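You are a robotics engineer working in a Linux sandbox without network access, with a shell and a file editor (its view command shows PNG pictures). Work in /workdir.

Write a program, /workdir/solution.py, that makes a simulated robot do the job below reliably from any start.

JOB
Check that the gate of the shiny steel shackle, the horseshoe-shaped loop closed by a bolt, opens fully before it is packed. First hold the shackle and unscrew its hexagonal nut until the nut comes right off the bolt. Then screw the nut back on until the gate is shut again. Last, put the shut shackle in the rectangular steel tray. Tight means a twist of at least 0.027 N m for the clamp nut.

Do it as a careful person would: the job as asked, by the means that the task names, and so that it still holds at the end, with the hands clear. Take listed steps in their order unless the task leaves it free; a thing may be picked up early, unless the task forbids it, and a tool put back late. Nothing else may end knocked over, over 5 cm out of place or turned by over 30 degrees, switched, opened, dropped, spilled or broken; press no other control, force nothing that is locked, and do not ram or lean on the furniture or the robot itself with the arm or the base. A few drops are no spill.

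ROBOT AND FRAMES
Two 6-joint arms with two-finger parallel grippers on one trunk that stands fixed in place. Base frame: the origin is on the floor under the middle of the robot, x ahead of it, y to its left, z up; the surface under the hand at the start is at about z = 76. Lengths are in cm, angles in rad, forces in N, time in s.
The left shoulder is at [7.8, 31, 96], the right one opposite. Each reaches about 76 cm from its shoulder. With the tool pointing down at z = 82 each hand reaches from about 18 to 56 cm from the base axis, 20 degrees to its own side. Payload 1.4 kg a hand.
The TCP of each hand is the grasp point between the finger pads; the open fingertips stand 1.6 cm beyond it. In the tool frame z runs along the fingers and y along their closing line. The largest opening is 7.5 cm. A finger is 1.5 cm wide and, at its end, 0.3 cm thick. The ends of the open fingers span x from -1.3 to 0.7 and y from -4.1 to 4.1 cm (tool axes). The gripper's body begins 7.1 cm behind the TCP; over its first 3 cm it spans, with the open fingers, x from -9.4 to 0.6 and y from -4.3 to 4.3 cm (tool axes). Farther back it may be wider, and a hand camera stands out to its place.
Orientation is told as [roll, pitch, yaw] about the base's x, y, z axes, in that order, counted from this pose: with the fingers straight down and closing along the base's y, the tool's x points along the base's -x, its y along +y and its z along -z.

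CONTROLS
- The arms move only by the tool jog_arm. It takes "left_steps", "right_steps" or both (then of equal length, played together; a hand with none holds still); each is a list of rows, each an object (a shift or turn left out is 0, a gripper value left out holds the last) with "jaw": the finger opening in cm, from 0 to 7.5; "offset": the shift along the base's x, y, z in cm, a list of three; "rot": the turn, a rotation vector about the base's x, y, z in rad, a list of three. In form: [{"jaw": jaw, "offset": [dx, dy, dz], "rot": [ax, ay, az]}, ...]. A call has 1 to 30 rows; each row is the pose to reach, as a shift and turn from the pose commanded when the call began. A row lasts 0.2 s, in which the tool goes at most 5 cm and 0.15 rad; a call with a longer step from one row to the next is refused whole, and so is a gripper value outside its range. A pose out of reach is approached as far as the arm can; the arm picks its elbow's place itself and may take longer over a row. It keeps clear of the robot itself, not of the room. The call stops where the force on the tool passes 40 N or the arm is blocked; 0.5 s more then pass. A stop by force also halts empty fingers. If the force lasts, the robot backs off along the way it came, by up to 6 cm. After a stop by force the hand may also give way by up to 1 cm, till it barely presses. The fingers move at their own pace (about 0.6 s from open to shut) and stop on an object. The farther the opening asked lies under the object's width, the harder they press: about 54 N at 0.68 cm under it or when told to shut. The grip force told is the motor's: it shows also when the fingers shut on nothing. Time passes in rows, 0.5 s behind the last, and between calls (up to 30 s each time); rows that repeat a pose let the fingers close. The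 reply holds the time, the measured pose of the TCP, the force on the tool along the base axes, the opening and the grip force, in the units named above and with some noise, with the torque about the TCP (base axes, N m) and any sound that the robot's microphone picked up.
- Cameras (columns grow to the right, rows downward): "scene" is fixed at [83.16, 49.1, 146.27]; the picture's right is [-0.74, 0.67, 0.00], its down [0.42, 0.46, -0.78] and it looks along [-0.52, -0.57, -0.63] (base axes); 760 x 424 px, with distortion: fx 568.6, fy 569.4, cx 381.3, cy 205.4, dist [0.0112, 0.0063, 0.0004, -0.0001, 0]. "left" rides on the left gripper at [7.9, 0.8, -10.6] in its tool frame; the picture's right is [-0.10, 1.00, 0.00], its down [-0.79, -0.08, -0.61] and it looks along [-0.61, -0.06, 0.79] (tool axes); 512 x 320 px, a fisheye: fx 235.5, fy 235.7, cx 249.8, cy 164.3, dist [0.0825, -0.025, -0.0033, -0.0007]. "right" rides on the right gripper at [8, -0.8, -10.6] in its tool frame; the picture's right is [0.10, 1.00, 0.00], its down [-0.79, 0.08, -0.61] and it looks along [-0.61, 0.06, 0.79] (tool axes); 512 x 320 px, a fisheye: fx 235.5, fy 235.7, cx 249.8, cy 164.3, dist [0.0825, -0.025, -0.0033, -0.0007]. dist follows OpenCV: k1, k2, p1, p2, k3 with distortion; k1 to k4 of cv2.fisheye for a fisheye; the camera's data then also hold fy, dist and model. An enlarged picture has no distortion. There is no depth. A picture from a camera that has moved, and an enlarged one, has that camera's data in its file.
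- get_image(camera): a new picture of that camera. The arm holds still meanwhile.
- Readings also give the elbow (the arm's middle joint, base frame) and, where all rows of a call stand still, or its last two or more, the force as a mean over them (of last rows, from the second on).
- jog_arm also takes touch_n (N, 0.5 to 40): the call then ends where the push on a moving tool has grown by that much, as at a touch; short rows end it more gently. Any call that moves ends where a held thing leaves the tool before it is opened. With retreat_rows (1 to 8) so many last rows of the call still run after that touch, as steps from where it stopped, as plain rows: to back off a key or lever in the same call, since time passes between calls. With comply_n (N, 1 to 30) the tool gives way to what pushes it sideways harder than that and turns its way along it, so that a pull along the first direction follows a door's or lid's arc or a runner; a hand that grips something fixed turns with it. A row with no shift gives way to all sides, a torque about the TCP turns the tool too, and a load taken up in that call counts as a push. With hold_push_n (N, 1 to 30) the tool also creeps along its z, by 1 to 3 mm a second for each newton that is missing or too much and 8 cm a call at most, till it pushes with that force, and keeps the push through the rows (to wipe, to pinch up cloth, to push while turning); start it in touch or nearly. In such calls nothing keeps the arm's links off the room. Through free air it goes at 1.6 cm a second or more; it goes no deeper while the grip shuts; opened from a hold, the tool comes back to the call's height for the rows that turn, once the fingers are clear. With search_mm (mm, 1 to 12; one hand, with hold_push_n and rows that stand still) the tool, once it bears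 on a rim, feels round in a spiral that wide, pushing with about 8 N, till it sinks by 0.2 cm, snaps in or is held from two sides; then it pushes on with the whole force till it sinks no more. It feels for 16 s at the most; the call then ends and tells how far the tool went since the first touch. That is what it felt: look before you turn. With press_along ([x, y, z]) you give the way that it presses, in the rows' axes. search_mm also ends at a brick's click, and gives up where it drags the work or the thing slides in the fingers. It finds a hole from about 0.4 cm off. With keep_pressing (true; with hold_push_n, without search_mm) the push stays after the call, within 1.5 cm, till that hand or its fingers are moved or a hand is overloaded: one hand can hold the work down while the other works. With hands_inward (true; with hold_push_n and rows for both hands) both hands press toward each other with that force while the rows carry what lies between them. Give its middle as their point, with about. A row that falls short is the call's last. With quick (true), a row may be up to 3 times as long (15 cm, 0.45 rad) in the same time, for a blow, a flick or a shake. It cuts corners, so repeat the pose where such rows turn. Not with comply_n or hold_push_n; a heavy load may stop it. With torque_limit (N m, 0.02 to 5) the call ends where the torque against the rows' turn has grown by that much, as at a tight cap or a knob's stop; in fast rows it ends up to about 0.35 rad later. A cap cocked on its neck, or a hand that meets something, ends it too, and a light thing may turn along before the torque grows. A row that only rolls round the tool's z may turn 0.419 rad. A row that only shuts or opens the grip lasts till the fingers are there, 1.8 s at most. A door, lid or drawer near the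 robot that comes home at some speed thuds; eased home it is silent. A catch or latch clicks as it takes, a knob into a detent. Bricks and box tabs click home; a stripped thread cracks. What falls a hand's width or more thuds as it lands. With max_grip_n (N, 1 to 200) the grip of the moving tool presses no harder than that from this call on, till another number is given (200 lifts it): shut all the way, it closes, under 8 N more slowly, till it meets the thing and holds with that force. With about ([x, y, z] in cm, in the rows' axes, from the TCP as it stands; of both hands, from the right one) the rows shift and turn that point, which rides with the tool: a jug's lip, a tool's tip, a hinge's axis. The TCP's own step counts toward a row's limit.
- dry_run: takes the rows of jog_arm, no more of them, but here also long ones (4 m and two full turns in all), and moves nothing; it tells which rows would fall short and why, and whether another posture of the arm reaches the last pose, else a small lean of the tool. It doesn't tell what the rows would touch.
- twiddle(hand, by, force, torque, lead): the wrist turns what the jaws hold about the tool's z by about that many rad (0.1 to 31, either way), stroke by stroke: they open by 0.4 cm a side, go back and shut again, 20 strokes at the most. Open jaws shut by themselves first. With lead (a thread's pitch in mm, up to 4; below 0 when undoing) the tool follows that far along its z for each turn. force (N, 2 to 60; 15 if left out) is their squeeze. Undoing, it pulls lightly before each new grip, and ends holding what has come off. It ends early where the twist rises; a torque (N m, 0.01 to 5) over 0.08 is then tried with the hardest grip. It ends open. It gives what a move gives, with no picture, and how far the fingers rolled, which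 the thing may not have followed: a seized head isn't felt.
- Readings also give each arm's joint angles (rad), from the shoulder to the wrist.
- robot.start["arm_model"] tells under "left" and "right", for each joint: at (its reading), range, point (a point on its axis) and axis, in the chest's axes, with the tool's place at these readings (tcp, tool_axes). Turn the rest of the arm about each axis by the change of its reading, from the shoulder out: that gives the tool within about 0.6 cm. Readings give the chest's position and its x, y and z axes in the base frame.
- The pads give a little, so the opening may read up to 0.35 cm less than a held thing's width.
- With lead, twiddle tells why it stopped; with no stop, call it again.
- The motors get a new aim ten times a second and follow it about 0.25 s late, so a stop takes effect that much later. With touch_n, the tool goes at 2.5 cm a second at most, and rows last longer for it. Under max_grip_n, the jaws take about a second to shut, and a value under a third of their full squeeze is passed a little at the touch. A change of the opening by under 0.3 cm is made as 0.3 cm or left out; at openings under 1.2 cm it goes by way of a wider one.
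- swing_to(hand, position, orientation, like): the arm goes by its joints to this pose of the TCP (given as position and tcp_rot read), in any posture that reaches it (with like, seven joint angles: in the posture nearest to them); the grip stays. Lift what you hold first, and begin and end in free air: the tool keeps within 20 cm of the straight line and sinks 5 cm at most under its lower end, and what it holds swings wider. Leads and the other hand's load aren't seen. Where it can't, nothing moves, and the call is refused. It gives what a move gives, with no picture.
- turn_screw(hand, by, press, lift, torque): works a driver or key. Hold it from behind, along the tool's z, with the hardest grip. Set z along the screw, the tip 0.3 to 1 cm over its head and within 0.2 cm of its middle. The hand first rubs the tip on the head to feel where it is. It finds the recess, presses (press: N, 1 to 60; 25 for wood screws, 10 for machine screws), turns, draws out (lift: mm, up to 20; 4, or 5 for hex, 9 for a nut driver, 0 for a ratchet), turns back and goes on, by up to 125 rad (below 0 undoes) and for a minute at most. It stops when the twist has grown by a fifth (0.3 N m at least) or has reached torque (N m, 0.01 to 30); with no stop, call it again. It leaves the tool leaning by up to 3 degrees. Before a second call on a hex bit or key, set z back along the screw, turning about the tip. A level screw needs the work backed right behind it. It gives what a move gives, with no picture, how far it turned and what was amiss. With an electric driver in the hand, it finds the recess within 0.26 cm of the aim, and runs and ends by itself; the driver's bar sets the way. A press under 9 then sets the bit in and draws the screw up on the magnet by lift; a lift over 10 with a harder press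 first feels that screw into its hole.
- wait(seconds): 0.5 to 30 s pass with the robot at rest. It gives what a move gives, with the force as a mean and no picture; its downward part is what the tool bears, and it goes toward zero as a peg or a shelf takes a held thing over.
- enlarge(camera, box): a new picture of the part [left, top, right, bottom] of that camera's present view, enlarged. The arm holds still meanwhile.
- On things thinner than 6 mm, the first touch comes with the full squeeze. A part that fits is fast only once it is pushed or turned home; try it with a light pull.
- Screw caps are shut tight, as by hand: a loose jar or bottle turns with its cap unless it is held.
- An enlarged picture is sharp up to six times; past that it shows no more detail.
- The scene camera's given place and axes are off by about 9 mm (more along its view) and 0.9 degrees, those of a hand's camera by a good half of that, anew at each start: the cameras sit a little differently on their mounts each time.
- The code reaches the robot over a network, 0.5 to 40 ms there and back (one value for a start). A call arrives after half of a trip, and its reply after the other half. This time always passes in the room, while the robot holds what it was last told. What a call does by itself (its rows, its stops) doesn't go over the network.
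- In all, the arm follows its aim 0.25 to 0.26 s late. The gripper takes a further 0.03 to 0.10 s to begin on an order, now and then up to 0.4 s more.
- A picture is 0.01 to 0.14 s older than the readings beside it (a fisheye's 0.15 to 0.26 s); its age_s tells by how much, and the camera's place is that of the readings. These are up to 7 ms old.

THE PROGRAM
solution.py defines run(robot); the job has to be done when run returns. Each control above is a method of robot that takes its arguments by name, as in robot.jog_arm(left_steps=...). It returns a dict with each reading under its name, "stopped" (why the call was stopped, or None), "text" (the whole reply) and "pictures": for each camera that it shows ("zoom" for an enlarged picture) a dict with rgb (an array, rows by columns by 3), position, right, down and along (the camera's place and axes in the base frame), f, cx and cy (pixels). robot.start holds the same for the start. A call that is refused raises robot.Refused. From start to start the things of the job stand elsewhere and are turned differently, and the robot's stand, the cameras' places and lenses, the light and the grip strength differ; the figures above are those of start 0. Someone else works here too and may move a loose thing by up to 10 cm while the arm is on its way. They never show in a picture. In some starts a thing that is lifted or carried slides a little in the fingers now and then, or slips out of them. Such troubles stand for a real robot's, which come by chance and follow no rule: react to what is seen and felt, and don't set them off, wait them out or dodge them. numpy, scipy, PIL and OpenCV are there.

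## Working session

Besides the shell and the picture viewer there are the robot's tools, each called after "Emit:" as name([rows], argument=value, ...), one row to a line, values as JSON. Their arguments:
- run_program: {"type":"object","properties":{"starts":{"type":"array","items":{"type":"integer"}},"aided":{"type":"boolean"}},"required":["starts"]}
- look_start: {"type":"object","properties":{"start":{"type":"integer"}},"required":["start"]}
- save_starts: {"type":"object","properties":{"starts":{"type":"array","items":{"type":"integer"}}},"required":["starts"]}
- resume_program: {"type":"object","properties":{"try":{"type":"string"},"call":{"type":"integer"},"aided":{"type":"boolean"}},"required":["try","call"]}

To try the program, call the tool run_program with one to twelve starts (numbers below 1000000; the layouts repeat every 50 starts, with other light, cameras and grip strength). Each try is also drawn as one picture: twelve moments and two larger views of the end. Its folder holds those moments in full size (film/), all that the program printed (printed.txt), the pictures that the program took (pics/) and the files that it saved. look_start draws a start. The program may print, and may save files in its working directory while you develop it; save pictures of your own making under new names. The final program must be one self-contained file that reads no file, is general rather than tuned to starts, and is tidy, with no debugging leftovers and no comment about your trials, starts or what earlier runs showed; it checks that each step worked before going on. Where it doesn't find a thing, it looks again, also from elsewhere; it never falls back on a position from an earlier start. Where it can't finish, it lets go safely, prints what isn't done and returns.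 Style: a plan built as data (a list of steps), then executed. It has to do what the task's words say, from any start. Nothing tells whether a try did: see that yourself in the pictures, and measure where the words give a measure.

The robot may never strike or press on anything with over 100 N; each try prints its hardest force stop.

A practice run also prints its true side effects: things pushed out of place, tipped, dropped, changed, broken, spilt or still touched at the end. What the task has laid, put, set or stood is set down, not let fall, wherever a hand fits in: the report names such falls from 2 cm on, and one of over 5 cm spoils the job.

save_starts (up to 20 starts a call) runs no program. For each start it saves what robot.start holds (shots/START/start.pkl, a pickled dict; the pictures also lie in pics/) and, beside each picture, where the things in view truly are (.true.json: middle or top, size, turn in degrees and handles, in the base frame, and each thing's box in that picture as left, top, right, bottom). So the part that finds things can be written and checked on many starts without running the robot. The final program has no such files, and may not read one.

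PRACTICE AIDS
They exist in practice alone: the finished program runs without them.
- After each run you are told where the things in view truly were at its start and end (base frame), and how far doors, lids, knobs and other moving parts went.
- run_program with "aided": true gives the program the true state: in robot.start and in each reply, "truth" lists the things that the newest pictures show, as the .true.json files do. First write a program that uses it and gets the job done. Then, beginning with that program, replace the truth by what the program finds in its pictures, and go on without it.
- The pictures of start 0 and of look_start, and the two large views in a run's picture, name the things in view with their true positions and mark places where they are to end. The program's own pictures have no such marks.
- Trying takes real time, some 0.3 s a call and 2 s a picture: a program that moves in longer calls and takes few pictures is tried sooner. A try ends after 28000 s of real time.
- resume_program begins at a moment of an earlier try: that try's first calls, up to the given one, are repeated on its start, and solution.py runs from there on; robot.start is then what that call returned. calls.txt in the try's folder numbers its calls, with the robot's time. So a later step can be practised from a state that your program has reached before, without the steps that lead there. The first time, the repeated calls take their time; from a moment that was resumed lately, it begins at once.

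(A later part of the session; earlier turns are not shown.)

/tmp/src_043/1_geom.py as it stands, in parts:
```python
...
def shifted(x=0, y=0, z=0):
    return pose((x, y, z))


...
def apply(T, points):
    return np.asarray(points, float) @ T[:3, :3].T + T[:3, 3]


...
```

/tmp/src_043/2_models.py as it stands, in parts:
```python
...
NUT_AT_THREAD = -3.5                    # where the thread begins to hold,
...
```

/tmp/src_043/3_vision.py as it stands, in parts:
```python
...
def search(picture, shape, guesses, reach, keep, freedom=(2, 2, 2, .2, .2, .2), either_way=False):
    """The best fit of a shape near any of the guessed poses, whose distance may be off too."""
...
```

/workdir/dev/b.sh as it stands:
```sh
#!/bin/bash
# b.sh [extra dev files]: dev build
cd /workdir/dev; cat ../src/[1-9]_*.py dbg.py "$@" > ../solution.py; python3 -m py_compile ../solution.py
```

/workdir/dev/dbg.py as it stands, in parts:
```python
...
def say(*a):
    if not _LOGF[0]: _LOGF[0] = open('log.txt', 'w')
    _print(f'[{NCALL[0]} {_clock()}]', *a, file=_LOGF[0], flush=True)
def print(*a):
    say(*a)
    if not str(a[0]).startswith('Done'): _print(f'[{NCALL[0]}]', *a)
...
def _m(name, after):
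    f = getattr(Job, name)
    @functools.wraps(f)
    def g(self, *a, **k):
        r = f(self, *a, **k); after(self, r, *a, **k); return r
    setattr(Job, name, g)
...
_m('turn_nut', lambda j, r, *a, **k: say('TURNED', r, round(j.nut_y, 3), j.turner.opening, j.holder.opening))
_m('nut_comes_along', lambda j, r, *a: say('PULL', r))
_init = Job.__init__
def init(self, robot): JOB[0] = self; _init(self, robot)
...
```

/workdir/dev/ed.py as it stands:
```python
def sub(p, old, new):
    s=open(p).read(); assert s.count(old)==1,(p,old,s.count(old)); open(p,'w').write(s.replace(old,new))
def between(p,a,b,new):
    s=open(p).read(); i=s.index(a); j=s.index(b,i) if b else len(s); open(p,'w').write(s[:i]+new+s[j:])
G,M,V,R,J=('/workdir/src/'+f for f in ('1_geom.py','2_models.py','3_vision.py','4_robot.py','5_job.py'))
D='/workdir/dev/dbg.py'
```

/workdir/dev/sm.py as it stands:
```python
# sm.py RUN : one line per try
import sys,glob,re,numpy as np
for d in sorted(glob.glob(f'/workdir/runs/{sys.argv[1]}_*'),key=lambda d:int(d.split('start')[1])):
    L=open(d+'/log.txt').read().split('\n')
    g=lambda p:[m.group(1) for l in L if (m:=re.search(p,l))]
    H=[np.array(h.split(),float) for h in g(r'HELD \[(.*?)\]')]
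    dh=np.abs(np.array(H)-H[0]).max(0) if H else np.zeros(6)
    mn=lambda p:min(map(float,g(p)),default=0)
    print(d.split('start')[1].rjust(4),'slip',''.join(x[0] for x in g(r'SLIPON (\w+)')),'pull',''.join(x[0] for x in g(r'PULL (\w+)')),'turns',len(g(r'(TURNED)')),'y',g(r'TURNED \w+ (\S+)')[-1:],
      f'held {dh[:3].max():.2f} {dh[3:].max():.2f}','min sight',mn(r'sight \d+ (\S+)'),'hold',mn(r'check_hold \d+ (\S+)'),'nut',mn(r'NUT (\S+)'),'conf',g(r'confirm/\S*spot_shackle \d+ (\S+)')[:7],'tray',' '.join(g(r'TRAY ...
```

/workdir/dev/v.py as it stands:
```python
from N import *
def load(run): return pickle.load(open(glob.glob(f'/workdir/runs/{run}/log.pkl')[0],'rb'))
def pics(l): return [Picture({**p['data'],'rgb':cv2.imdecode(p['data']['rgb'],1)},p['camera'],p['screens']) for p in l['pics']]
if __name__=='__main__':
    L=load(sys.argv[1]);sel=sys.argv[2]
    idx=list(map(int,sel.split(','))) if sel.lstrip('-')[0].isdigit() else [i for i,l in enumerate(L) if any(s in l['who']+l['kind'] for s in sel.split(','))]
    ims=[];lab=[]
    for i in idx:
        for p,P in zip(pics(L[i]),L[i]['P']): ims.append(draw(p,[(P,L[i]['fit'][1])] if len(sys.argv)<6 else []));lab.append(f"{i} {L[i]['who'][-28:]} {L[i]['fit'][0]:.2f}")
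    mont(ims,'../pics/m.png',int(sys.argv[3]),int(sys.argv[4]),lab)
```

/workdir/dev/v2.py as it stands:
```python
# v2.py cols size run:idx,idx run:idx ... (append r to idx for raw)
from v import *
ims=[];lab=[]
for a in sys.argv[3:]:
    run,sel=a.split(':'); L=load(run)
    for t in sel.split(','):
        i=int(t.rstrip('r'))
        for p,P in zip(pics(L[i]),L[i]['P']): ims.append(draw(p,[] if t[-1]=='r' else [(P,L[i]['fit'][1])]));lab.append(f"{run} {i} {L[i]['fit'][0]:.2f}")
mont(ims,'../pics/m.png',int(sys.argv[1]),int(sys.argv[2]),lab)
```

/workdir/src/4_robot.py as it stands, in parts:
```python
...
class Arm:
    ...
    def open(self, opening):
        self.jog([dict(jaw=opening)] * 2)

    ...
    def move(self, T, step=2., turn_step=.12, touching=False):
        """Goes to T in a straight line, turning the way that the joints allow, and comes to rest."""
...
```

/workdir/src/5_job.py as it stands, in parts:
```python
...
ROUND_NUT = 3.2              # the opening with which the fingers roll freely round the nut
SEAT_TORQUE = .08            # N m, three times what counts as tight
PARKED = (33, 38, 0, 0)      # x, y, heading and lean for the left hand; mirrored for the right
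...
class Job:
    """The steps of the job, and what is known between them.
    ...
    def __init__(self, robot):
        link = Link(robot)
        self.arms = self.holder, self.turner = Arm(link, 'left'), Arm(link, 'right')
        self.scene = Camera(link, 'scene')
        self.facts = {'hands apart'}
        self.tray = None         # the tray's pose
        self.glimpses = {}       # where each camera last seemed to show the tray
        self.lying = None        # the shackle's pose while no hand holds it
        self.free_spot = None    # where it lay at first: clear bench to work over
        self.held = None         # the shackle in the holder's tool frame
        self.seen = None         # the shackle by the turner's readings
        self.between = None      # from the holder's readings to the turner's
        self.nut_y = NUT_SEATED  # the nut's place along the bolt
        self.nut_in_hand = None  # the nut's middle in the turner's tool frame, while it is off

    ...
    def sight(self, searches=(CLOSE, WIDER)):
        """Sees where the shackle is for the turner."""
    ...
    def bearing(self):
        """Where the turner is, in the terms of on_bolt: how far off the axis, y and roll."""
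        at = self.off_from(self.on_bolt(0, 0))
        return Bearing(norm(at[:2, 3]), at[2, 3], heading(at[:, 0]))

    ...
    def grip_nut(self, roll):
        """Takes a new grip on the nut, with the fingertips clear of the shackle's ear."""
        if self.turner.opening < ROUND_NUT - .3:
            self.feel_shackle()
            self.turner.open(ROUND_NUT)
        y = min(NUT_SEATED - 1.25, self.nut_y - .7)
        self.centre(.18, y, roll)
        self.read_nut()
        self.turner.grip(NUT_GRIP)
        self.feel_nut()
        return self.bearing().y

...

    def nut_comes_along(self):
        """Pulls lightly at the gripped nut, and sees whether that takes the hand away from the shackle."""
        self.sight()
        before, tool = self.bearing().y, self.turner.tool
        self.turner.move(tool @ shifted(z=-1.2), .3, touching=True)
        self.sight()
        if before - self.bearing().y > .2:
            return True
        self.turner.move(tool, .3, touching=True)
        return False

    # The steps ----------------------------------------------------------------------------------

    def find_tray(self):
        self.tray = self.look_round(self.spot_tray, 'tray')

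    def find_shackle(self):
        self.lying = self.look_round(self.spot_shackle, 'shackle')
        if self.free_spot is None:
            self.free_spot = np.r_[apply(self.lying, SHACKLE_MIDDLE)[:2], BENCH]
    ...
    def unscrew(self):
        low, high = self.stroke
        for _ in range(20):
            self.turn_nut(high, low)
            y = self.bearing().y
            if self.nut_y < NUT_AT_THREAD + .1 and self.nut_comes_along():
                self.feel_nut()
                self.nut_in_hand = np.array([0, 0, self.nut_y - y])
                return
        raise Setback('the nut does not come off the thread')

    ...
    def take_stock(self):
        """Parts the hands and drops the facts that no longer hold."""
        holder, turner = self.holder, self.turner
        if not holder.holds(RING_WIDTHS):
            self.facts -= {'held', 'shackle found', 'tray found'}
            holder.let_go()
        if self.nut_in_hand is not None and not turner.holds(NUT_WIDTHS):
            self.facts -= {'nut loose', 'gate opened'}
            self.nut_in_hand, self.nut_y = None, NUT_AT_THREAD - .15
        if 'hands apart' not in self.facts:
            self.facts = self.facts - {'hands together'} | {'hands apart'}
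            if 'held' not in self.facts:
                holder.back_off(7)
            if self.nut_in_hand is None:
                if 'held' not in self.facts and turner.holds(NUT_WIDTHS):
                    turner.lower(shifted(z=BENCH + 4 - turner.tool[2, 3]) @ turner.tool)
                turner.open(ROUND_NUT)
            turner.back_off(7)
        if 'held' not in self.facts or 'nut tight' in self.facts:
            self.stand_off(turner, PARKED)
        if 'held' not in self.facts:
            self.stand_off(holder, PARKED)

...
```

View /workdir/runs/043_start118/film.png

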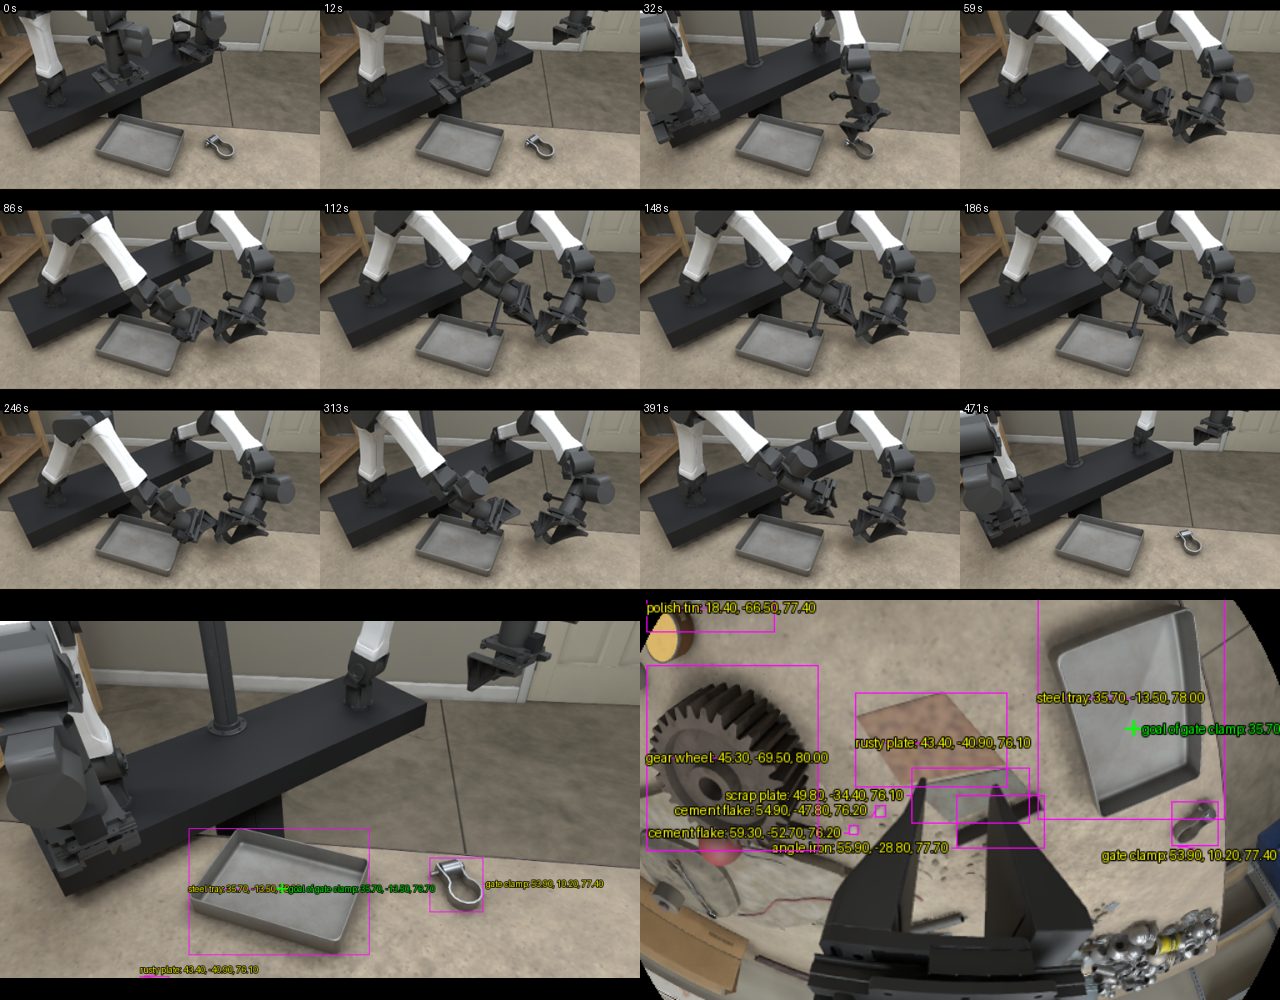

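```bash
cd /workdir/dev; python3 - <<'E'
import pickle
st=pickle.load(open('../runs/043_start118/state_207.pkl','rb')); st['job']['facts']|={'hands together'}; st['job']['facts']-={'hands apart'}; st['job']['nut_y']=-3.571
pickle.dump(st,open('../runs/043_start118/state_195.pkl','wb'))
from ed import *
sub(D,"_m('nut_comes_along', lambda j, r, *a: say('PULL', r))","""BEAR = []
_m('sight', lambda j, r, *a, **k: BEAR.append(j.bearing().y))
_m('nut_comes_along', lambda j, r, *a: say('PULL', r, f'{BEAR[-2] - BEAR[-1]:.2f}'))""")
sub('sm.py',"''.join(x[0] for x in g(r'PULL (\\w+)'))","' '.join(g(r'PULL \\w+ (\\S+)'))")
E
cat > x12.py <<'E'
RESUME = ('043_start118', 195)
def exp(j):
    j.turner.command = j.turner.angles + j.turner.sag
    gap = lambda: (j.holder.tool - j.turner.tool)[:3, 3] @ j.seen[:3, 1]
    g = gap(); j.nut_comes_along(); print('gap', gap() - g, BEAR); raise SystemExit
PLAN = [PLAN[0]._replace(action=exp, gives='x', needed_for='x', tries=1)]
E
./b.sh x12.py
```

```text
(no output)
```

Emit:
resume_program(try="043_start118", call=195)

```text
start 118: the program ran to its end; ended at 300 s after 4 calls; force stops 0; side effects: gate clamp is still touched; gate clamp/cap is still touched; picture: runs/044_start118/film.png
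truly, at the start (base frame, cm): gate clamp middle [53.5, 6.1, 77.4], turned 0.0 degrees; steel tray middle [35.7, -13.5, 78.0], turned -148.0 degrees; clamp nut middle [50.2, 3.9, 77.6], turned 0.0 degrees; rusty plate middle [43.4, -40.9, 76.1], turned -135.0 degrees; scrap plate middle [49.8, -34.4, 76.1], turned -135.0 degrees; angle iron middle [55.9, -28.8, 77.7], turned 126.0 degrees; stone chip middle [59.4, -26.8, 76.8], turned -104.0 degrees; stone chip middle [61.0, -23.5, 76.7], turned -78.0 degrees; stone chip middle [62.0, -29.8, 76.5], turned -125.0 degrees
truly, at the end (base frame, cm): gate clamp middle [54.5, 3.6, 86.6], turned -35.0 degrees; steel tray middle [35.7, -13.5, 78.0], turned -148.0 degrees; clamp nut middle [49.6, 2.9, 89.0], turned 140.0 degrees; stone chip middle [61.0, -23.5, 76.7], turned -78.0 degrees; stone chip middle [83.7, 3.5, 76.3], turned 24.0 degrees; sheet offcut middle [85.2, 7.1, 76.1], turned -135.0 degrees; stone chip middle [86.2, 2.7, 76.4], turned -77.0 degrees; stone chip middle [59.4, -26.8, 76.8], turned -104.0 degrees; angle iron middle [55.9, -28.8, 77.7], turned 126.0 degrees; stone chip middle [89.4, 5.8, 76.6], turned -46.0 degrees; stone chip middle [62.0, -29.8, 76.5], turned -125.0 degrees; scrap plate middle [49.8, -34.4, 76.1], turned -135.0 degrees; stone chip middle [64.9, -37.8, 76.4], turned -121.0 degrees; tile chip middle [96.4, -9.2, 76.2], turned -135.0 degrees; dark flat bar middle [98.0, -1.3, 76.2], turned -135.0 degrees
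truly, parts that move: pliers handle turns from 0 (shut) to 32 (open) degrees: 0 at the start, 0 to 0 on the way, 0 at the end
[199] gap 1.2043956166065621 [np.float64(-4.169176912638299), np.float64(-5.298119458089278)]
[199] real 4 cpu 1
```

```bash
cd /workdir/dev; python3 - <<'E'
from ed import *
between(J,"    def nut_comes_along","    # The steps ---",'''    def nut_comes_along(self):
        """Pulls lightly at the gripped nut. It counts as held by the thread only if the hand is seen
        to stay with the shackle, and to be just where it was when the pull is over."""
        def place():
            self.sight()
            return apply(inv(self.seen) @ self.turner.tool, (0, 0, NUT_AHEAD))
        before, tool = place(), self.turner.tool
        for pull, play in ((1.2, .5), (0, .2)):
            self.turner.move(tool @ shifted(z=-pull), .3, touching=True)
            if norm(place() - before) > play:
                return True
        return False

''')
sub(J,"self.nut_y - .7)","self.nut_y - NUT_AHEAD)")
sub(J,"SEAT_TORQUE = .08 ","NUT_AHEAD = .7               # how far beyond the grasp point the nut is gripped\nSEAT_TORQUE = .08 ")
sub(J,"""            y = self.bearing().y
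            if self.nut_y < NUT_AT_THREAD""","""            if self.nut_y < NUT_AT_THREAD""")
sub(J,"np.array([0, 0, self.nut_y - y])","np.array([0, 0, NUT_AHEAD])")
between(D,"BEAR = []","_init = Job","""BEAR = []
_m('sight', lambda j, r, *a, **k: BEAR.append(apply(inv(j.seen) @ j.turner.tool, (0, 0, .7))))
_nca = Job.nut_comes_along
def nut_comes_along(j):
    BEAR.clear(); r = _nca(j); say('PULL', r, '/'.join(f'{norm(b - BEAR[0]):.2f}'.lstrip('0') for b in BEAR[1:])); return r
Job.nut_comes_along = nut_comes_along
""")
E
./b.sh; awk '/STEP screw the nut/{f=1} /STEP take the free/{f=0} f' ../runs/043_start119/log.txt | grep -E "NUT|TURNED|>>|STEP" | tail -14 | cut -c1-170
```

```text
[328 523.0] TURNED False -2.739 1.56 5.62
[337 532.4]   #110 NUT 0.52 [-0.001 -2.757  0.001 -0.     0.901 -0.   ]
[339 544.3] TURNED False -2.682 1.56 5.62
[347 553.7]   #113 NUT 0.52 [-0.    -2.684  0.001  0.     0.923  0.   ]
[349 566.9] TURNED False -2.609 1.56 5.62
[355 574.9]   #116 NUT 0.54 [ 0.001 -2.612  0.002 -0.     0.925  0.   ]
[357 579.1]    >> ['stopped in row 5 (right hand): the torque grew by the amount asked; the commanded pose is now the measured one']
[357 579.1] TURNED True -2.601 1.56 5.62
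[357 579.1] STEP tighten the nut
[366 583.8]   #120 NUT 0.42 [ 0.003 -2.537  0.004 -0.     0.242 -0.   ]
[368 587.5]    >> ['stopped in row 4 (right hand): the torque grew by the amount asked; the commanded pose is now the measured one']
[368 587.5] TURNED True -2.536 1.56 5.62
[372 589.0]   #123 NUT 0.51 [ 0.001 -2.532  0.001  0.     0.331 -0.   ]
[375 590.4]   #125 NUT 0.40 [ 0.002 -2.535  0.004 -0.     0.249 -0.   ]
```

```bash
cd /workdir/dev; python3 v2.py 4 380 043_start119:116,120,123,125 043_start117:$(grep NUT ../runs/043_start117/log.txt | tail -4 | grep -o '#[0-9]*' | tr -d '#' | paste -sd,); for d in ../runs/043_* ../runs/036_*; do awk '/STEP tighten/{f=1} /STEP take the free/{f=0} f' $d/log.txt | grep -E "NUT" | python3 -c "
import sys,re
print('$d'[-12:],[(m[1],m[2].split()[1],m[2].split()[4]) for l in sys.stdin for m in [re.search(r'NUT (\S+) \[(.*)\]',l)]])"; done
```

```text
043_start101 [('0.51', '-2.602', '0.278'), ('0.51', '-2.534', '0.366'), ('0.54', '-2.602', '0.295')]
043_start109 [('0.54', '-2.604', '0.338'), ('0.60', '-2.603', '0.398'), ('0.36', '-2.529', '0.387')]
043_start111 [('0.55', '-2.598', '0.154'), ('0.58', '-2.536', '0.227'), ('0.51', '-2.6', '0.165')]
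043_start112 [('0.53', '-2.602', '0.402'), ('0.53', '-2.601', '0.509'), ('0.54', '-2.602', '0.438')]
043_start113 [('0.51', '-2.601', '0.216'), ('0.59', '-2.608', '0.304'), ('0.45', '-2.602', '0.271')]
043_start114 [('0.58', '-2.602', '0.2'), ('0.54', '-2.533', '0.277'), ('0.61', '-2.601', '0.216')]
043_start115 [('0.55', '-2.599', '0.202'), ('0.51', '-2.604', '0.235'), ('0.56', '-2.601', '0.274')]
043_start117 [('0.60', '-2.604', '0.633'), ('0.48', '-2.603', '0.646'), ('0.61', '-2.605', '0.639')]
043_start118 []
043_start119 [('0.42', '-2.537', '0.242'), ('0.51', '-2.532', '0.331'), ('0.40', '-2.535', '0.249')]
043_start151 [('0.56', '-2.6', '0.237'), ('0.47', '-2.613', '0.34'), ('0.50', '-2.602', '0.305')]
043_start166 [('0.58', '-2.604', '0.392'), ('0.58', '-2.601', '0.512'), ('0.59', '-2.602', '0.43')]
036_start100 [('0.52', '-2.603', '0.6'), ('0.40', '-2.586', '0.751'), ('0.52', '-2.588', '0.722')]
036_start101 []
036_start102 [('0.56', '-2.599', '0.225'), ('0.47', '-2.604', '0.189'), ('0.55', '-2.599', '0.231')]
036_start103 [('0.59', '-2.601', '0.557'), ('0.58', '-2.601', '0.568'), ('0.58', '-2.602', '0.523'), ('0.61', '-2.604', '0.579'), ('0.60', '-2.602', '0.567')]
036_start104 [('0.55', '-2.604', '0.185'), ('0.52', '-2.606', '0.207'), ('0.59', '-2.603', '0.194')]
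036_start105 [('0.62', '-2.607', '0.709'), ('0.40', '-2.606', '0.744'), ('0.55', '-2.604', '0.736')]
036_start106 [('0.62', '-2.604', '0.747'), ('0.52', '-2.604', '0.744'), ('0.59', '-2.604', '0.756')]
036_start107 [('0.53', '-2.606', '0.186'), ('0.43', '-2.605', '0.215'), ('0.57', '-2.605', '0.198')]
036_start108 [('0.54', '-2.603', '0.162'), ('0.53', '-2.606', '0.185'), ('0.52', '-2.603', '0.231')]
036_start110 [('0.60', '-2.6', '0.197'), ('0.55', '-2.604', '0.219'), ('0.59', '-2.6', '0.212')]
036_start116 [('0.57', '-2.603', '0.763'), ('0.40', '-2.602', '0.804'), ('0.56', '-2.602', '0.795')]
/036_start59 [('0.51', '-2.6', '0.302'), ('0.49', '-2.608', '0.409'), ('0.40', '-2.603', '0.326')]
```

View /workdir/pics/m.png

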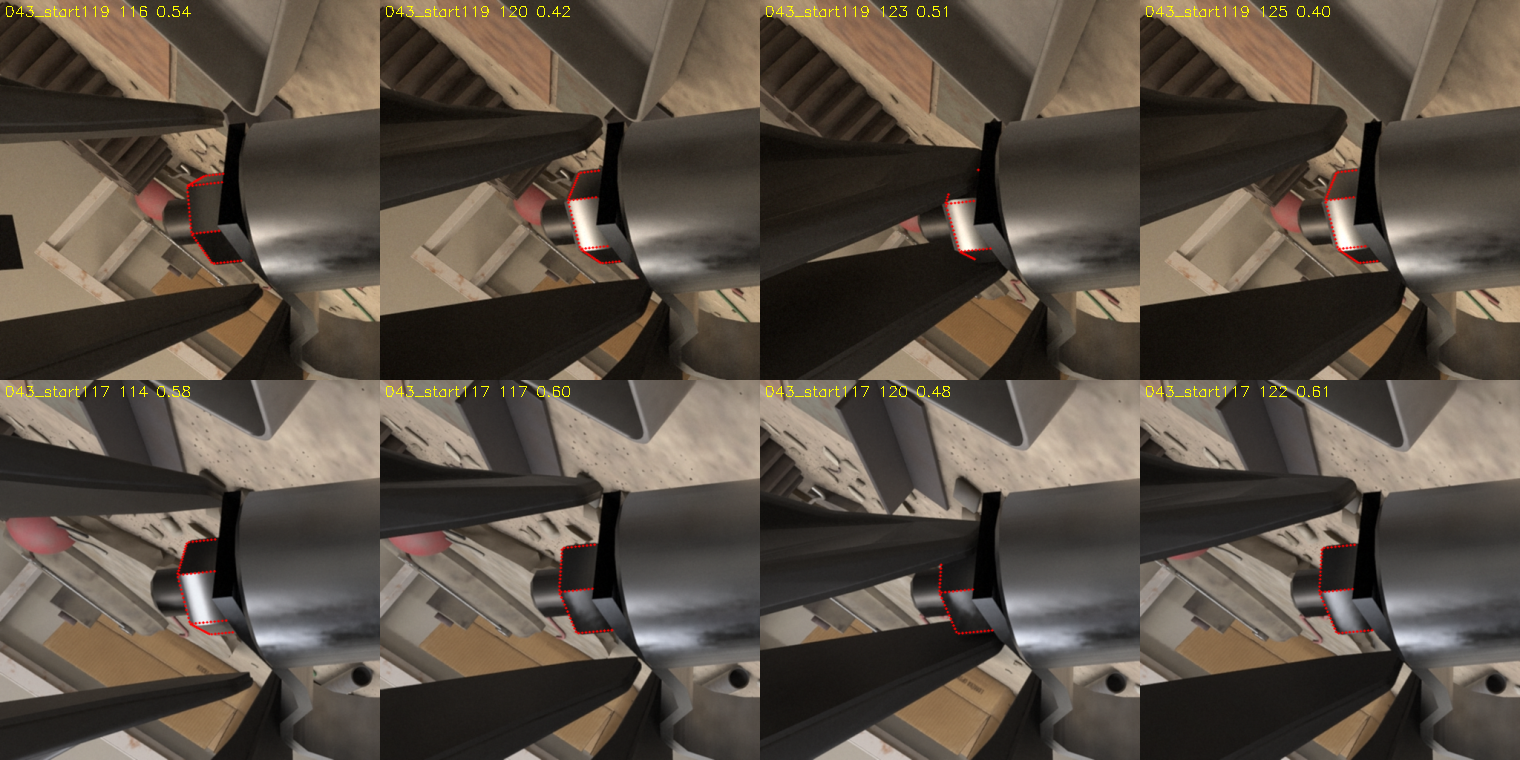

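```bash
cd /workdir/dev; grep -h " M " ../runs/029_*/log.txt | cut -d']' -f2 | awk '{printf "%s:%s/%s  ", $2,$3,$11} END{print ""}'; ls ../runs | grep -E "^02[0-9]" | tr '\n' ' '
```

```text
grip:-0.013/0.241  0.02:-0.109/0.247  0.02:-0.091/0.193  0.02:-0.136/0.200  0.02:-0.159/0.201  0.02:-0.146/0.203  0.02:-0.202/0.204  0.02:-0.253/0.206  0.02:-0.250/0.206  0.02:-0.248/0.207  0.02:-0.252/0.208  -0.02:-0.138/0.265  -0.02:-0.038/0.261  -0.02:0.078/0.255  -0.02:0.096/0.181  -0.02:0.096/0.223  -0.02:0.131/0.142  -0.02:0.111/0.124  -0.02:0.092/0.168  -0.02:0.112/0.083  -0.02:0.091/0.070  -0.02:0.119/0.107  -0.02:0.165/0.029  -0.02:0.094/0.071  -0.02:0.107/-0.011  -0.02:0.051/0.029  -0.02:0.102/0.007  -0.05:0.102/1.004  -0.05:0.062/0.868  -0.05:0.053/0.831  -0.05:0.115/0.850  -0.05:0.065/0.791  0.03:-0.036/0.796  0.03:-0.062/0.748  0.03:-0.088/0.861  0.03:-0.044/0.833  0.03:-0.100/0.850  0.03:-0.129/0.947  0.03:-0.089/0.982  0.03:-0.060/-0.032  0.03:-0.103/0.984  0.03:-0.079/0.034  0.03:-0.120/0.006  0.03:-0.124/0.091  0.03:-0.104/0.125  0.03:-0.098/0.158  0.03:-0.134/0.128  0.03:-0.129/0.224  0.03:-0.122/0.254  0.03:-0.265/0.205  
020_start1 021_start1 022_start1 023_start1 024_start1 025_start1 026_start0 026_start10 026_start11 026_start12 026_start2 026_start3 026_start4 026_start5 026_start6 026_start7 026_start8 026_start9 027_start10 027_start12 027_start7 028_start0 028_start10 028_start11 028_start12 028_start13 028_start2 028_start3 028_start4 028_start5 028_start7 028_start8 028_start9 029_start7 
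```

Emit:
run_program(starts=[118,150,152,153,154,155,156,157,158,159,160,161])

```text
start 118: the program ran to its end; ended at 629 s after 403 calls; force stops 0; side effects: none; picture: runs/045_start118/film.png
truly, at the start (base frame, cm): gate clamp middle [53.5, 6.1, 77.4], turned 0.0 degrees; steel tray middle [35.7, -13.5, 78.0], turned -148.0 degrees; clamp nut middle [50.2, 3.9, 77.6], turned 0.0 degrees; rusty plate middle [43.4, -40.9, 76.1], turned -135.0 degrees; scrap plate middle [49.8, -34.4, 76.1], turned -135.0 degrees; angle iron middle [55.9, -28.8, 77.7], turned 126.0 degrees; stone chip middle [59.4, -26.8, 76.8], turned -104.0 degrees; stone chip middle [61.0, -23.5, 76.7], turned -78.0 degrees; stone chip middle [62.0, -29.8, 76.5], turned -125.0 degrees
truly, at the end (base frame, cm): gate clamp middle [36.5, -13.4, 77.8], turned -53.0 degrees; steel tray middle [35.7, -13.5, 78.0], turned -148.0 degrees; rusty plate middle [43.4, -40.9, 76.1], turned -135.0 degrees; scrap plate middle [49.8, -34.4, 76.1], turned -135.0 degrees; angle iron middle [55.9, -28.8, 77.7], turned 126.0 degrees; cement flake middle [54.9, -47.8, 76.2], turned -32.0 degrees; clamp nut middle [32.7, -12.1, 78.0], turned 127.0 degrees; cement flake middle [52.6, -53.2, 76.2], turned 3.0 degrees; stone chip middle [60.6, -43.2, 76.4], turned -112.0 degrees; stone chip middle [59.4, -26.8, 76.8], turned -104.0 degrees; cement flake middle [59.3, -52.7, 76.2], turned -24.0 degrees; stone chip middle [62.0, -29.8, 76.5], turned -125.0 degrees; polish tin middle [18.4, -66.5, 77.4], turned -135.0 degrees; gear wheel middle [45.3, -69.5, 80.0], turned -135.0 degrees; stone chip middle [61.0, -23.5, 76.7], turned -78.0 degrees; stone chip middle [64.3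, -43.6, 76.4], turned -36.0 degrees
truly, parts that move: pliers handle turns from 0 (shut) to 32 (open) degrees: 0 at the start, 0 to 0 on the way, 0 at the end
[403] real 974 cpu 41

start 150: the program ran to its end; ended at 620 s after 376 calls; force stops 0; side effects: none; picture: runs/045_start150/film.png
truly, at the start (base frame, cm): gate clamp middle [53.5, 6.1, 77.4], turned 0.0 degrees; steel tray middle [36.2, -14.1, 78.0], turned 22.0 degrees; clamp nut middle [50.2, 3.9, 77.6], turned 0.0 degrees; rusty plate middle [43.4, -40.9, 76.1], turned -135.0 degrees; scrap plate middle [49.8, -34.4, 76.1], turned -135.0 degrees; angle iron middle [55.9, -28.8, 77.7], turned 126.0 degrees; stone chip middle [59.4, -26.8, 76.8], turned -104.0 degrees; stone chip middle [61.0, -23.5, 76.7], turned -78.0 degrees; stone chip middle [63.7, -23.8, 76.4], turned -62.0 degrees; stone chip middle [62.0, -29.8, 76.5], turned -125.0 degrees; stone chip middle [63.9, -27.3, 76.3], turned -29.0 degrees; stone chip middle [67.3, -18.6, 76.3], turned -170.0 degrees
truly, at the end (base frame, cm): gate clamp middle [37.5, -14.4, 77.8], turned -60.0 degrees; steel tray middle [36.2, -14.1, 78.0], turned 22.0 degrees; rusty plate middle [43.4, -40.9, 76.1], turned -135.0 degrees; scrap plate middle [49.8, -34.4, 76.1], turned -135.0 degrees; angle iron middle [55.9, -28.8, 77.7], turned 126.0 degrees; clamp nut middle [34.0, -12.6, 78.0], turned 120.0 degrees; cement flake middle [54.9, -47.8, 76.2], turned -32.0 degrees; stone chip middle [60.6, -43.2, 76.4], turned -112.0 degrees; stone chip middle [59.4, -26.8, 76.8], turned -104.0 degrees; stone chip middle [62.0, -29.8, 76.5], turned -125.0 degrees; cement flake middle [59.3, -52.7, 76.2], turned -24.0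 degrees; polish tin middle [18.4, -66.5, 77.4], turned -135.0 degrees; stone chip middle [61.0, -23.5, 76.7], turned -78.0 degrees; gear wheel middle [45.3, -69.5, 80.0], turned -135.0 degrees; stone chip middle [64.3, -43.6, 76.4], turned -36.0 degrees; stone chip middle [64.9, -37.8, 76.4], turned -121.0 degrees
[376] real 987 cpu 53

start 152: the program ran to its end; ended at 575 s after 367 calls; force stops 0; side effects: none; picture: runs/045_start152/film.png
truly, at the start (base frame, cm): gate clamp middle [57.1, 2.6, 77.4], turned 0.0 degrees; steel tray middle [40.0, -14.9, 78.0], turned -113.0 degrees; rusty plate middle [46.9, -44.4, 76.1], turned -135.0 degrees; scrap plate middle [53.3, -38.0, 76.1], turned -135.0 degrees; angle iron middle [59.4, -32.4, 77.7], turned 126.0 degrees; clamp nut middle [53.8, 0.4, 77.6], turned 0.0 degrees; stone chip middle [63.0, -30.4, 76.8], turned -104.0 degrees; stone chip middle [64.6, -27.0, 76.7], turned -78.0 degrees; stone chip middle [65.5, -33.4, 76.5], turned -125.0 degrees; stone chip middle [67.2, -27.3, 76.4], turned -62.0 degrees; stone chip middle [67.4, -30.8, 76.3], turned -29.0 degrees; cement flake middle [63.1, -41.9, 76.2], turned -46.0 degrees; stone chip middle [68.6, -35.3, 76.4], turned -41.0 degrees; cement flake middle [59.8, -49.2, 76.1], turned -5.0 degrees; stone chip middle [70.9, -22.1, 76.3], turned -170.0 degrees; stone chip middle [70.4, -30.9, 76.3], turned -46.0 degrees
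truly, at the end (base frame, cm): gate clamp middle [41.6, -14.2, 77.8], turned -55.0 degrees; steel tray middle [40.0, -14.9, 78.0], turned -113.0 degrees; rusty plate middle [46.9, -44.4, 76.1], turned -135.0 degrees; scrap plate middle [53.3, -38.0, 76.1], turned -135.0 degrees; clamp nut middle [38.0, -12.7, 78.0], turned -55.0 degrees; angle iron middle [59.4, -32.4, 77.7], turned 126.0 degrees; cement flake middle [58.4, -51.3, 76.2], turned -32.0 degrees; cement flake middle [59.8, -49.2, 76.1], turned -5.0 degrees; cement flake middle [56.1, -56.7, 76.2], turned 3.0 degrees; cement flake middle [63.1, -41.9, 76.2], turned -46.0 degrees; cement flake middle [54.3, -59.9, 76.1], turned 26.0 degrees; stone chip middle [63.0, -30.4, 76.8], turned -104.0 degrees; stone chip middle [64.1, -46.7, 76.4], turned -112.0 degrees; stone chip middle [65.5, -33.4, 76.5], turned -125.0 degrees; polish tin middle [21.9, -70.0, 77.4], turned -135.0 degrees; stone chip middle [64.6, -27.0, 76.7], turned -78.0 degrees
[367] real 914 cpu 38

start 153: the program ran to its end; ended at 614 s after 398 calls; force stops 0; side effects: none; picture: runs/045_start153/film.png
truly, at the start (base frame, cm): gate clamp middle [60.6, 6.1, 77.4], turned 0.0 degrees; steel tray middle [38.4, -21.3, 78.0], turned -126.0 degrees; rusty plate middle [50.4, -40.9, 76.1], turned -135.0 degrees; scrap plate middle [56.9, -34.5, 76.1], turned -135.0 degrees; angle iron middle [62.9, -28.9, 77.7], turned 126.0 degrees; stone chip middle [66.5, -26.9, 76.8], turned -104.0 degrees; clamp nut middle [57.3, 3.9, 77.6], turned 0.0 degrees; stone chip middle [68.1, -23.5, 76.7], turned -78.0 degrees; cement flake middle [54.1, -51.2, 76.2], turned -16.0 degrees; stone chip middle [69.0,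 -29.9, 76.5], turned -125.0 degrees
truly, at the end (base frame, cm): gate clamp middle [40.2, -19.6, 77.8], turned -55.0 degrees; steel tray middle [38.4, -21.3, 78.0], turned -126.0 degrees; rusty plate middle [50.4, -40.9, 76.1], turned -135.0 degrees; clamp nut middle [36.5, -18.1, 78.0], turned 125.0 degrees; cement flake middle [54.1, -51.2, 76.2], turned -16.0 degrees; scrap plate middle [56.9, -34.5, 76.1], turned -135.0 degrees; polish tin middle [25.5, -66.5, 77.4], turned -135.0 degrees; angle iron middle [62.9, -28.9, 77.7], turned 126.0 degrees; cement flake middle [59.7, -53.2, 76.2], turned 3.0 degrees; gear wheel middle [52.4, -69.5, 80.0], turned -135.0 degrees; wax tin middle [32.2, -74.6, 77.7], turned -135.0 degrees; stone chip middle [67.6, -43.2, 76.4], turned -112.0 degrees; stone chip middle [66.5, -26.9, 76.8], turned -104.0 degrees; stone chip middle [69.0, -29.9, 76.5], turned -125.0 degrees
truly, parts that move: pliers handle turns from 0 (shut) to 32 (open) degrees: 0 at the start, 0 to 0 on the way, 0 at the end
[398] real 955 cpu 40

start 154: the program ran to its end; ended at 629 s after 389 calls; force stops 0; side effects: none; picture: runs/045_start154/film.png
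truly, at the start (base frame, cm): gate clamp middle [53.5, 6.1, 77.4], turned 0.0 degrees; steel tray middle [33.9, -15.8, 78.0], turned -177.0 degrees; angle iron middle [55.8, -28.9, 77.7], turned 126.0 degrees; scrap plate middle [49.8, -34.5, 76.1], turned -135.0 degrees; rusty plate middle [43.4, -40.9, 76.1], turned -135.0 degrees; stone chip middle [59.4, -26.9, 76.8], turned -104.0 degrees; stone chip middle [61.0, -23.5, 76.7], turned -78.0 degrees; stone chip middle [63.7, -23.8, 76.4], turned -62.0 degrees; stone chip middle [61.9, -29.9, 76.5], turned -125.0 degrees; stone chip middle [67.3, -18.6, 76.3], turned -170.0 degrees
truly, at the end (base frame, cm): gate clamp middle [35.7, -16.2, 77.8], turned -60.0 degrees; steel tray middle [33.9, -15.8, 78.0], turned -177.0 degrees; rusty plate middle [43.4, -40.9, 76.1], turned -135.0 degrees; scrap plate middle [49.8, -34.5, 76.1], turned -135.0 degrees; clamp nut middle [32.2, -14.4, 78.0], turned -60.0 degrees; angle iron middle [55.8, -28.9, 77.7], turned 126.0 degrees; cement flake middle [54.9, -47.8, 76.2], turned -32.0 degrees; stone chip middle [60.5, -43.2, 76.4], turned -112.0 degrees; stone chip middle [59.4, -26.9, 76.8], turned -104.0 degrees; stone chip middle [61.9, -29.9, 76.5], turned -125.0 degrees; polish tin middle [18.4, -66.5, 77.4], turned -135.0 degrees; cement flake middle [59.3, -52.8, 76.2], turned -24.0 degrees; gear wheel middle [45.3, -69.5, 80.0], turned -135.0 degrees; stone chip middle [61.0, -23.5, 76.7], turned -78.0 degrees; stone chip middle [64.3, -43.6, 76.4], turned -36.0 degrees; stone chip middle [64.9, -37.8, 76.4], turned -121.0 degrees
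[389] real 983 cpu 62

start 155: the program ran to its end; ended at 605 s after 379 calls; force stops 0; side effects: none; picture: runs/045_start155/film.png
truly, at the start (base frame, cm): gate clamp middle [57.1, 16.7, 77.4], turned 0.0 degrees; steel tray middle [42.9, -3.1, 78.0], turned -39.0 degrees; clamp nut middle [53.8, 14.5, 77.6], turned 0.0 degrees; rusty plate middle [46.9, -30.3, 76.1], turned -135.0 degrees; scrap plate middle [53.3, -23.8, 76.1], turned -135.0 degrees; angle iron middle [59.4, -18.2, 77.7], turned 126.0 degrees
truly, at the end (base frame, cm): gate clamp middle [44.0, -2.8, 77.8], turned -42.0 degrees; steel tray middle [42.9, -3.1, 78.0], turned -39.0 degrees; rusty plate middle [46.9, -30.3, 76.1], turned -135.0 degrees; cement flake middle [50.6, -40.6, 76.2], turned -16.0 degrees; polish tin middle [21.9, -55.9, 77.4], turned -135.0 degrees; cement flake middle [54.3, -45.8, 76.1], turned 26.0 degrees; gear wheel middle [48.9, -58.9, 80.0], turned -135.0 degrees; cement flake middle [56.1, -42.6, 76.2], turned 3.0 degrees; wax tin middle [28.6, -64.0, 77.7], turned -135.0 degrees; cement flake middle [58.4, -37.2, 76.2], turned -32.0 degrees; cement flake middle [57.0, -46.6, 76.2], turned -102.0 degrees; scrap plate middle [53.3, -23.8, 76.1], turned -135.0 degrees; cement flake middle [59.8, -35.1, 76.1], turned -5.0 degrees; wire end middle [59.9, -40.7, 76.1], turned -92.0 degrees; cement flake middle [60.2, -43.9, 76.2], turned -10.0 degrees; cement flake middle [61.4, -37.0, 76.2], turned -115.0 degrees
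truly, parts that move: pliers handle turns from 0 (shut) to 32 (open) degrees: 0 at the start, 0 to 0 on the way, 0 at the end
[379] real 912 cpu 39

start 156: the program ran to its end; ended at 600 s after 376 calls; force stops 0; side effects: none; picture: runs/045_start156/film.png
truly, at the start (base frame, cm): gate clamp middle [60.6, 13.2, 77.4], turned 0.0 degrees; steel tray middle [39.7, -10.5, 78.0], turned -2.0 degrees; rusty plate middle [50.4, -33.8, 76.1], turned -135.0 degrees; scrap plate middle [56.9, -27.4, 76.1], turned -135.0 degrees; clamp nut middle [57.3, 11.0, 77.6], turned 0.0 degrees; angle iron middle [62.9, -21.8, 77.7], turned 126.0 degrees; stone chip middle [66.5, -19.8, 76.8], turned -104.0 degrees; stone chip middle [68.1, -16.4, 76.7], turned -78.0 degrees
truly, at the end (base frame, cm): gate clamp middle [40.9, -9.9, 77.8], turned -49.0 degrees; steel tray middle [39.7, -10.5, 78.0], turned -2.0 degrees; rusty plate middle [50.4, -33.8, 76.1], turned -135.0 degrees; polish tin middle [25.5, -59.4, 77.4], turned -135.0 degrees; scrap plate middle [56.9, -27.4, 76.1], turned -135.0 degrees; clamp nut middle [37.0, -8.8, 78.0], turned -49.0 degrees; wax tin middle [32.2, -67.5, 77.7], turned -135.0 degrees; gear wheel middle [52.4, -62.4, 80.0], turned -135.0 degrees; cement flake middle [61.9, -40.7, 76.2], turned -32.0 degrees; angle iron middle [62.9, -21.8, 77.7], turned 126.0 degrees; stone chip middle [67.6, -36.1, 76.4], turned -112.0 degrees; square bar middle [67.2, -53.9, 76.7], turned -135.0 degrees
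[376] real 951 cpu 47

start 157: the program ran to its end; ended at 599 s after 403 calls; force stops 0; side effects: none; picture: runs/045_start157/film.png
truly, at the start (base frame, cm): gate clamp middle [53.5, 6.1, 77.4], turned 0.0 degrees; steel tray middle [35.4, -13.1, 78.0], turned -84.0 degrees; rusty plate middle [43.4, -40.9, 76.1], turned -135.0 degrees; scrap plate middle [49.8, -34.5, 76.1], turned -135.0 degrees; angle iron middle [55.8, -28.9, 77.7], turned 126.0 degrees; clamp nut middle [50.2, 3.9, 77.6], turned 0.0 degrees; stone chip middle [59.4, -26.9, 76.8], turned -104.0 degrees; stone chip middle [61.0, -23.5, 76.7], turned -78.0 degrees; stone chip middle [61.9, -29.9, 76.5], turned -125.0 degrees; stone chip middle [63.7, -23.8, 76.4], turned -62.0 degrees
truly, at the end (base frame, cm): gate clamp middle [35.7, -13.3, 77.8], turned -60.0 degrees; steel tray middle [35.4, -13.1, 78.0], turned -84.0 degrees; rusty plate middle [43.4, -40.9, 76.1], turned -135.0 degrees; scrap plate middle [49.8, -34.5, 76.1], turned -135.0 degrees; angle iron middle [55.8, -28.9, 77.7], turned 126.0 degrees; cement flake middle [54.9, -47.8, 76.2], turned -32.0 degrees; cement flake middle [56.2, -45.7, 76.1], turned -5.0 degrees; clamp nut middle [32.1, -11.5, 78.0], turned -60.0 degrees; cement flake middle [52.6, -53.2, 76.2], turned 3.0 degrees; cement flake middle [50.7, -56.4, 76.1], turned 26.0 degrees; cement flake middle [59.6, -38.4, 76.2], turned -46.0 degrees; stone chip middle [60.5, -43.2, 76.4], turned -112.0 degrees; stone chip middle [59.4, -26.9, 76.8], turned -104.0 degrees; cement flake middle [56.7, -54.5, 76.2], turned -10.0 degrees; stone chip middle [61.9, -29.9, 76.5], turned -125.0 degrees; cement flake middle [60.7,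 -49.9, 76.2], turned -57.0 degrees
[403] real 916 cpu 40

start 158: the program ran to its end; ended at 620 s after 429 calls; force stops 0; side effects: none; picture: runs/045_start158/film.png
truly, at the start (base frame, cm): gate clamp middle [60.6, 13.2, 77.4], turned 0.0 degrees; steel tray middle [41.8, -6.1, 78.0], turned 89.0 degrees; rusty plate middle [50.4, -33.8, 76.1], turned -135.0 degrees; scrap plate middle [56.9, -27.4, 76.1], turned -135.0 degrees; angle iron middle [62.9, -21.8, 77.7], turned 126.0 degrees; clamp nut middle [57.3, 11.0, 77.6], turned 0.0 degrees; stone chip middle [66.5, -19.8, 76.8], turned -104.0 degrees; stone chip middle [68.1, -16.4, 76.7], turned -78.0 degrees
truly, at the end (base frame, cm): gate clamp middle [43.0, -7.2, 77.8], turned -49.0 degrees; steel tray middle [41.8, -6.1, 78.0], turned 89.0 degrees; rusty plate middle [50.4, -33.8, 76.1], turned -135.0 degrees; polish tin middle [25.5, -59.4, 77.4], turned -135.0 degrees; scrap plate middle [56.9, -27.4, 76.1], turned -135.0 degrees; cement flake middle [59.7, -46.1, 76.2], turned 3.0 degrees; wax tin middle [32.2, -67.5, 77.7], turned -135.0 degrees; gear wheel middle [52.4, -62.4, 80.0], turned -135.0 degrees; cement flake middle [61.9, -40.7, 76.2], turned -32.0 degrees; cement flake middle [63.3, -38.6, 76.1], turned -5.0 degrees; clamp nut middle [39.2, -6.1, 78.0], turned -49.0 degrees; cement flake middle [63.8, -47.4, 76.2], turned -10.0 degrees; angle iron middle [62.9, -21.8, 77.7], turned 126.0 degrees; cement flake middle [66.4, -45.7, 76.2], turned -24.0 degrees; cement flake middle [66.6, -31.3, 76.2], turned -46.0 degrees; stone chip middle [67.6, -36.1, 76.4], turned -112.0 degrees
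[429] real 969 cpu 45

start 159: the program ran to its end; ended at 622 s after 381 calls; force stops 0; side effects: none; picture: runs/045_start159/film.png
truly, at the start (base frame, cm): gate clamp middle [57.1, 2.6, 77.4], turned 0.0 degrees; steel tray middle [40.0, -19.7, 78.0], turned 138.0 degrees; clamp nut middle [53.8, 0.4, 77.6], turned 0.0 degrees; rusty plate middle [46.9, -44.4, 76.1], turned -135.0 degrees; scrap plate middle [53.3, -38.0, 76.1], turned -135.0 degrees; angle iron middle [59.4, -32.4, 77.7], turned 126.0 degrees
truly, at the end (base frame, cm): gate clamp middle [38.5, -16.6, 77.8], turned -62.0 degrees; steel tray middle [40.0, -19.7, 78.0], turned 138.0 degrees; rusty plate middle [46.9, -44.4, 76.1], turned -135.0 degrees; scrap plate middle [53.3, -38.0, 76.1], turned -135.0 degrees; clamp nut middle [35.0, -14.6, 78.0], turned -62.0 degrees; angle iron middle [59.4, -32.4, 77.7], turned 126.0 degrees; cement flake middle [58.4, -51.3, 76.2], turned -32.0 degrees; cement flake middle [59.8, -49.2, 76.1], turned -5.0 degrees; cement flake middle [56.1, -56.7, 76.2], turned 3.0 degrees; cement flake middle [54.3, -59.9, 76.1], turned 26.0 degrees; cement flake middle [63.1, -41.9, 76.2], turned -46.0 degrees; stone chip middle [63.0, -30.4, 76.8], turned -104.0 degrees; stone chip middle [64.1, -46.7, 76.4], turned -112.0 degrees; polish tin middle [21.9, -70.0, 77.4], turned -135.0 degrees; stone chip middle [65.5, -33.4, 76.5], turned -125.0 degrees; stone chip middle [64.6, -27.0, 76.7], turned -78.0 degrees
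[381] real 986 cpu 52

start 160: the program ran to its end; ended at 584 s after 372 calls; force stops 0; side effects: none; picture: runs/045_start160/film.png
truly, at the start (base frame, cm): gate clamp middle [57.1, 9.6, 77.4], turned 0.0 degrees; steel tray middle [43.5, -12.2, 78.0], turned 54.0 degrees; rusty plate middle [46.9, -37.3, 76.1], turned -135.0 degrees; scrap plate middle [53.3, -30.9, 76.1], turned -135.0 degrees; angle iron middle [59.4, -25.3, 77.7], turned 126.0 degrees; clamp nut middle [53.8, 7.5, 77.6], turned 0.0 degrees; stone chip middle [63.0, -23.3, 76.8], turned -104.0 degrees; stone chip middle [64.6, -19.9, 76.7], turned -78.0 degrees; stone chip middle [65.5, -26.3, 76.5], turned -125.0 degrees; stone chip middle [67.2, -20.2, 76.4], turned -62.0 degrees; stone chip middle [67.4, -23.7, 76.3], turned -29.0 degrees; cement flake middle [50.6, -47.6, 76.2], turned -16.0 degrees; cement flake middle [63.1, -34.9, 76.2], turned -46.0 degrees
truly, at the end (base frame, cm): gate clamp middle [45.3, -10.4, 77.8], turned -51.0 degrees; steel tray middle [43.5, -12.2, 78.0], turned 54.0 degrees; rusty plate middle [46.9, -37.3, 76.1], turned -135.0 degrees; cement flake middle [50.6, -47.6, 76.2], turned -16.0 degrees; scrap plate middle [53.3, -30.9, 76.1], turned -135.0 degrees; cement flake middle [56.2, -49.6, 76.2], turned 3.0 degrees; cement flake middle [54.3, -52.8, 76.1], turned 26.0 degrees; cement flake middle [58.4, -44.2, 76.2], turned -32.0 degrees; polish tin middle [21.9, -62.9, 77.4], turned -135.0 degrees; cement flake middle [59.8, -42.1, 76.1], turned -5.0 degrees; angle iron middle [59.4, -25.3, 77.7], turned 126.0 degrees; cement flake middle [57.0, -53.6, 76.2], turned -102.0 degrees; wire end middle [59.9, -47.8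, 76.1], turned -92.0 degrees; clamp nut middle [41.5, -9.2, 78.0], turned -51.0 degrees; gear wheel middle [48.9, -65.9, 80.0], turned -135.0 degrees; cement flake middle [60.2, -51.0, 76.2], turned -10.0 degrees
[372] real 890 cpu 38

start 161: the program ran to its end; ended at 595 s after 368 calls; force stops 0; side effects: none; picture: runs/045_start161/film.png
truly, at the start (base frame, cm): gate clamp middle [64.1, 9.7, 77.4], turned 0.0 degrees; steel tray middle [45.6, -8.8, 78.0], turned 107.0 degrees; rusty plate middle [54.0, -37.3, 76.1], turned -135.0 degrees
truly, at the end (base frame, cm): gate clamp middle [43.4, -15.2, 77.8], turned -54.0 degrees; steel tray middle [45.6, -8.8, 78.0], turned 107.0 degrees; rusty plate middle [54.0, -37.3, 76.1], turned -135.0 degrees; clamp nut middle [39.7, -13.8, 78.0], turned -54.0 degrees; polish tin middle [29.0, -62.9, 77.4], turned -135.0 degrees; scrap plate middle [60.4, -30.9, 76.1], turned -135.0 degrees; wax tin middle [35.7, -71.1, 77.7], turned -135.0 degrees; cement flake middle [65.5, -44.2, 76.2], turned -32.0 degrees; cement flake middle [66.8, -42.1, 76.1], turned -5.0 degrees; angle iron middle [66.5, -25.3, 77.7], turned 126.0 degrees; gear wheel middle [56.0, -65.9, 80.0], turned -135.0 degrees; cement flake middle [67.3, -51.0, 76.2], turned -10.0 degrees; stone chip middle [71.2, -39.6, 76.4], turned -112.0 degrees
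[368] real 919 cpu 46
```

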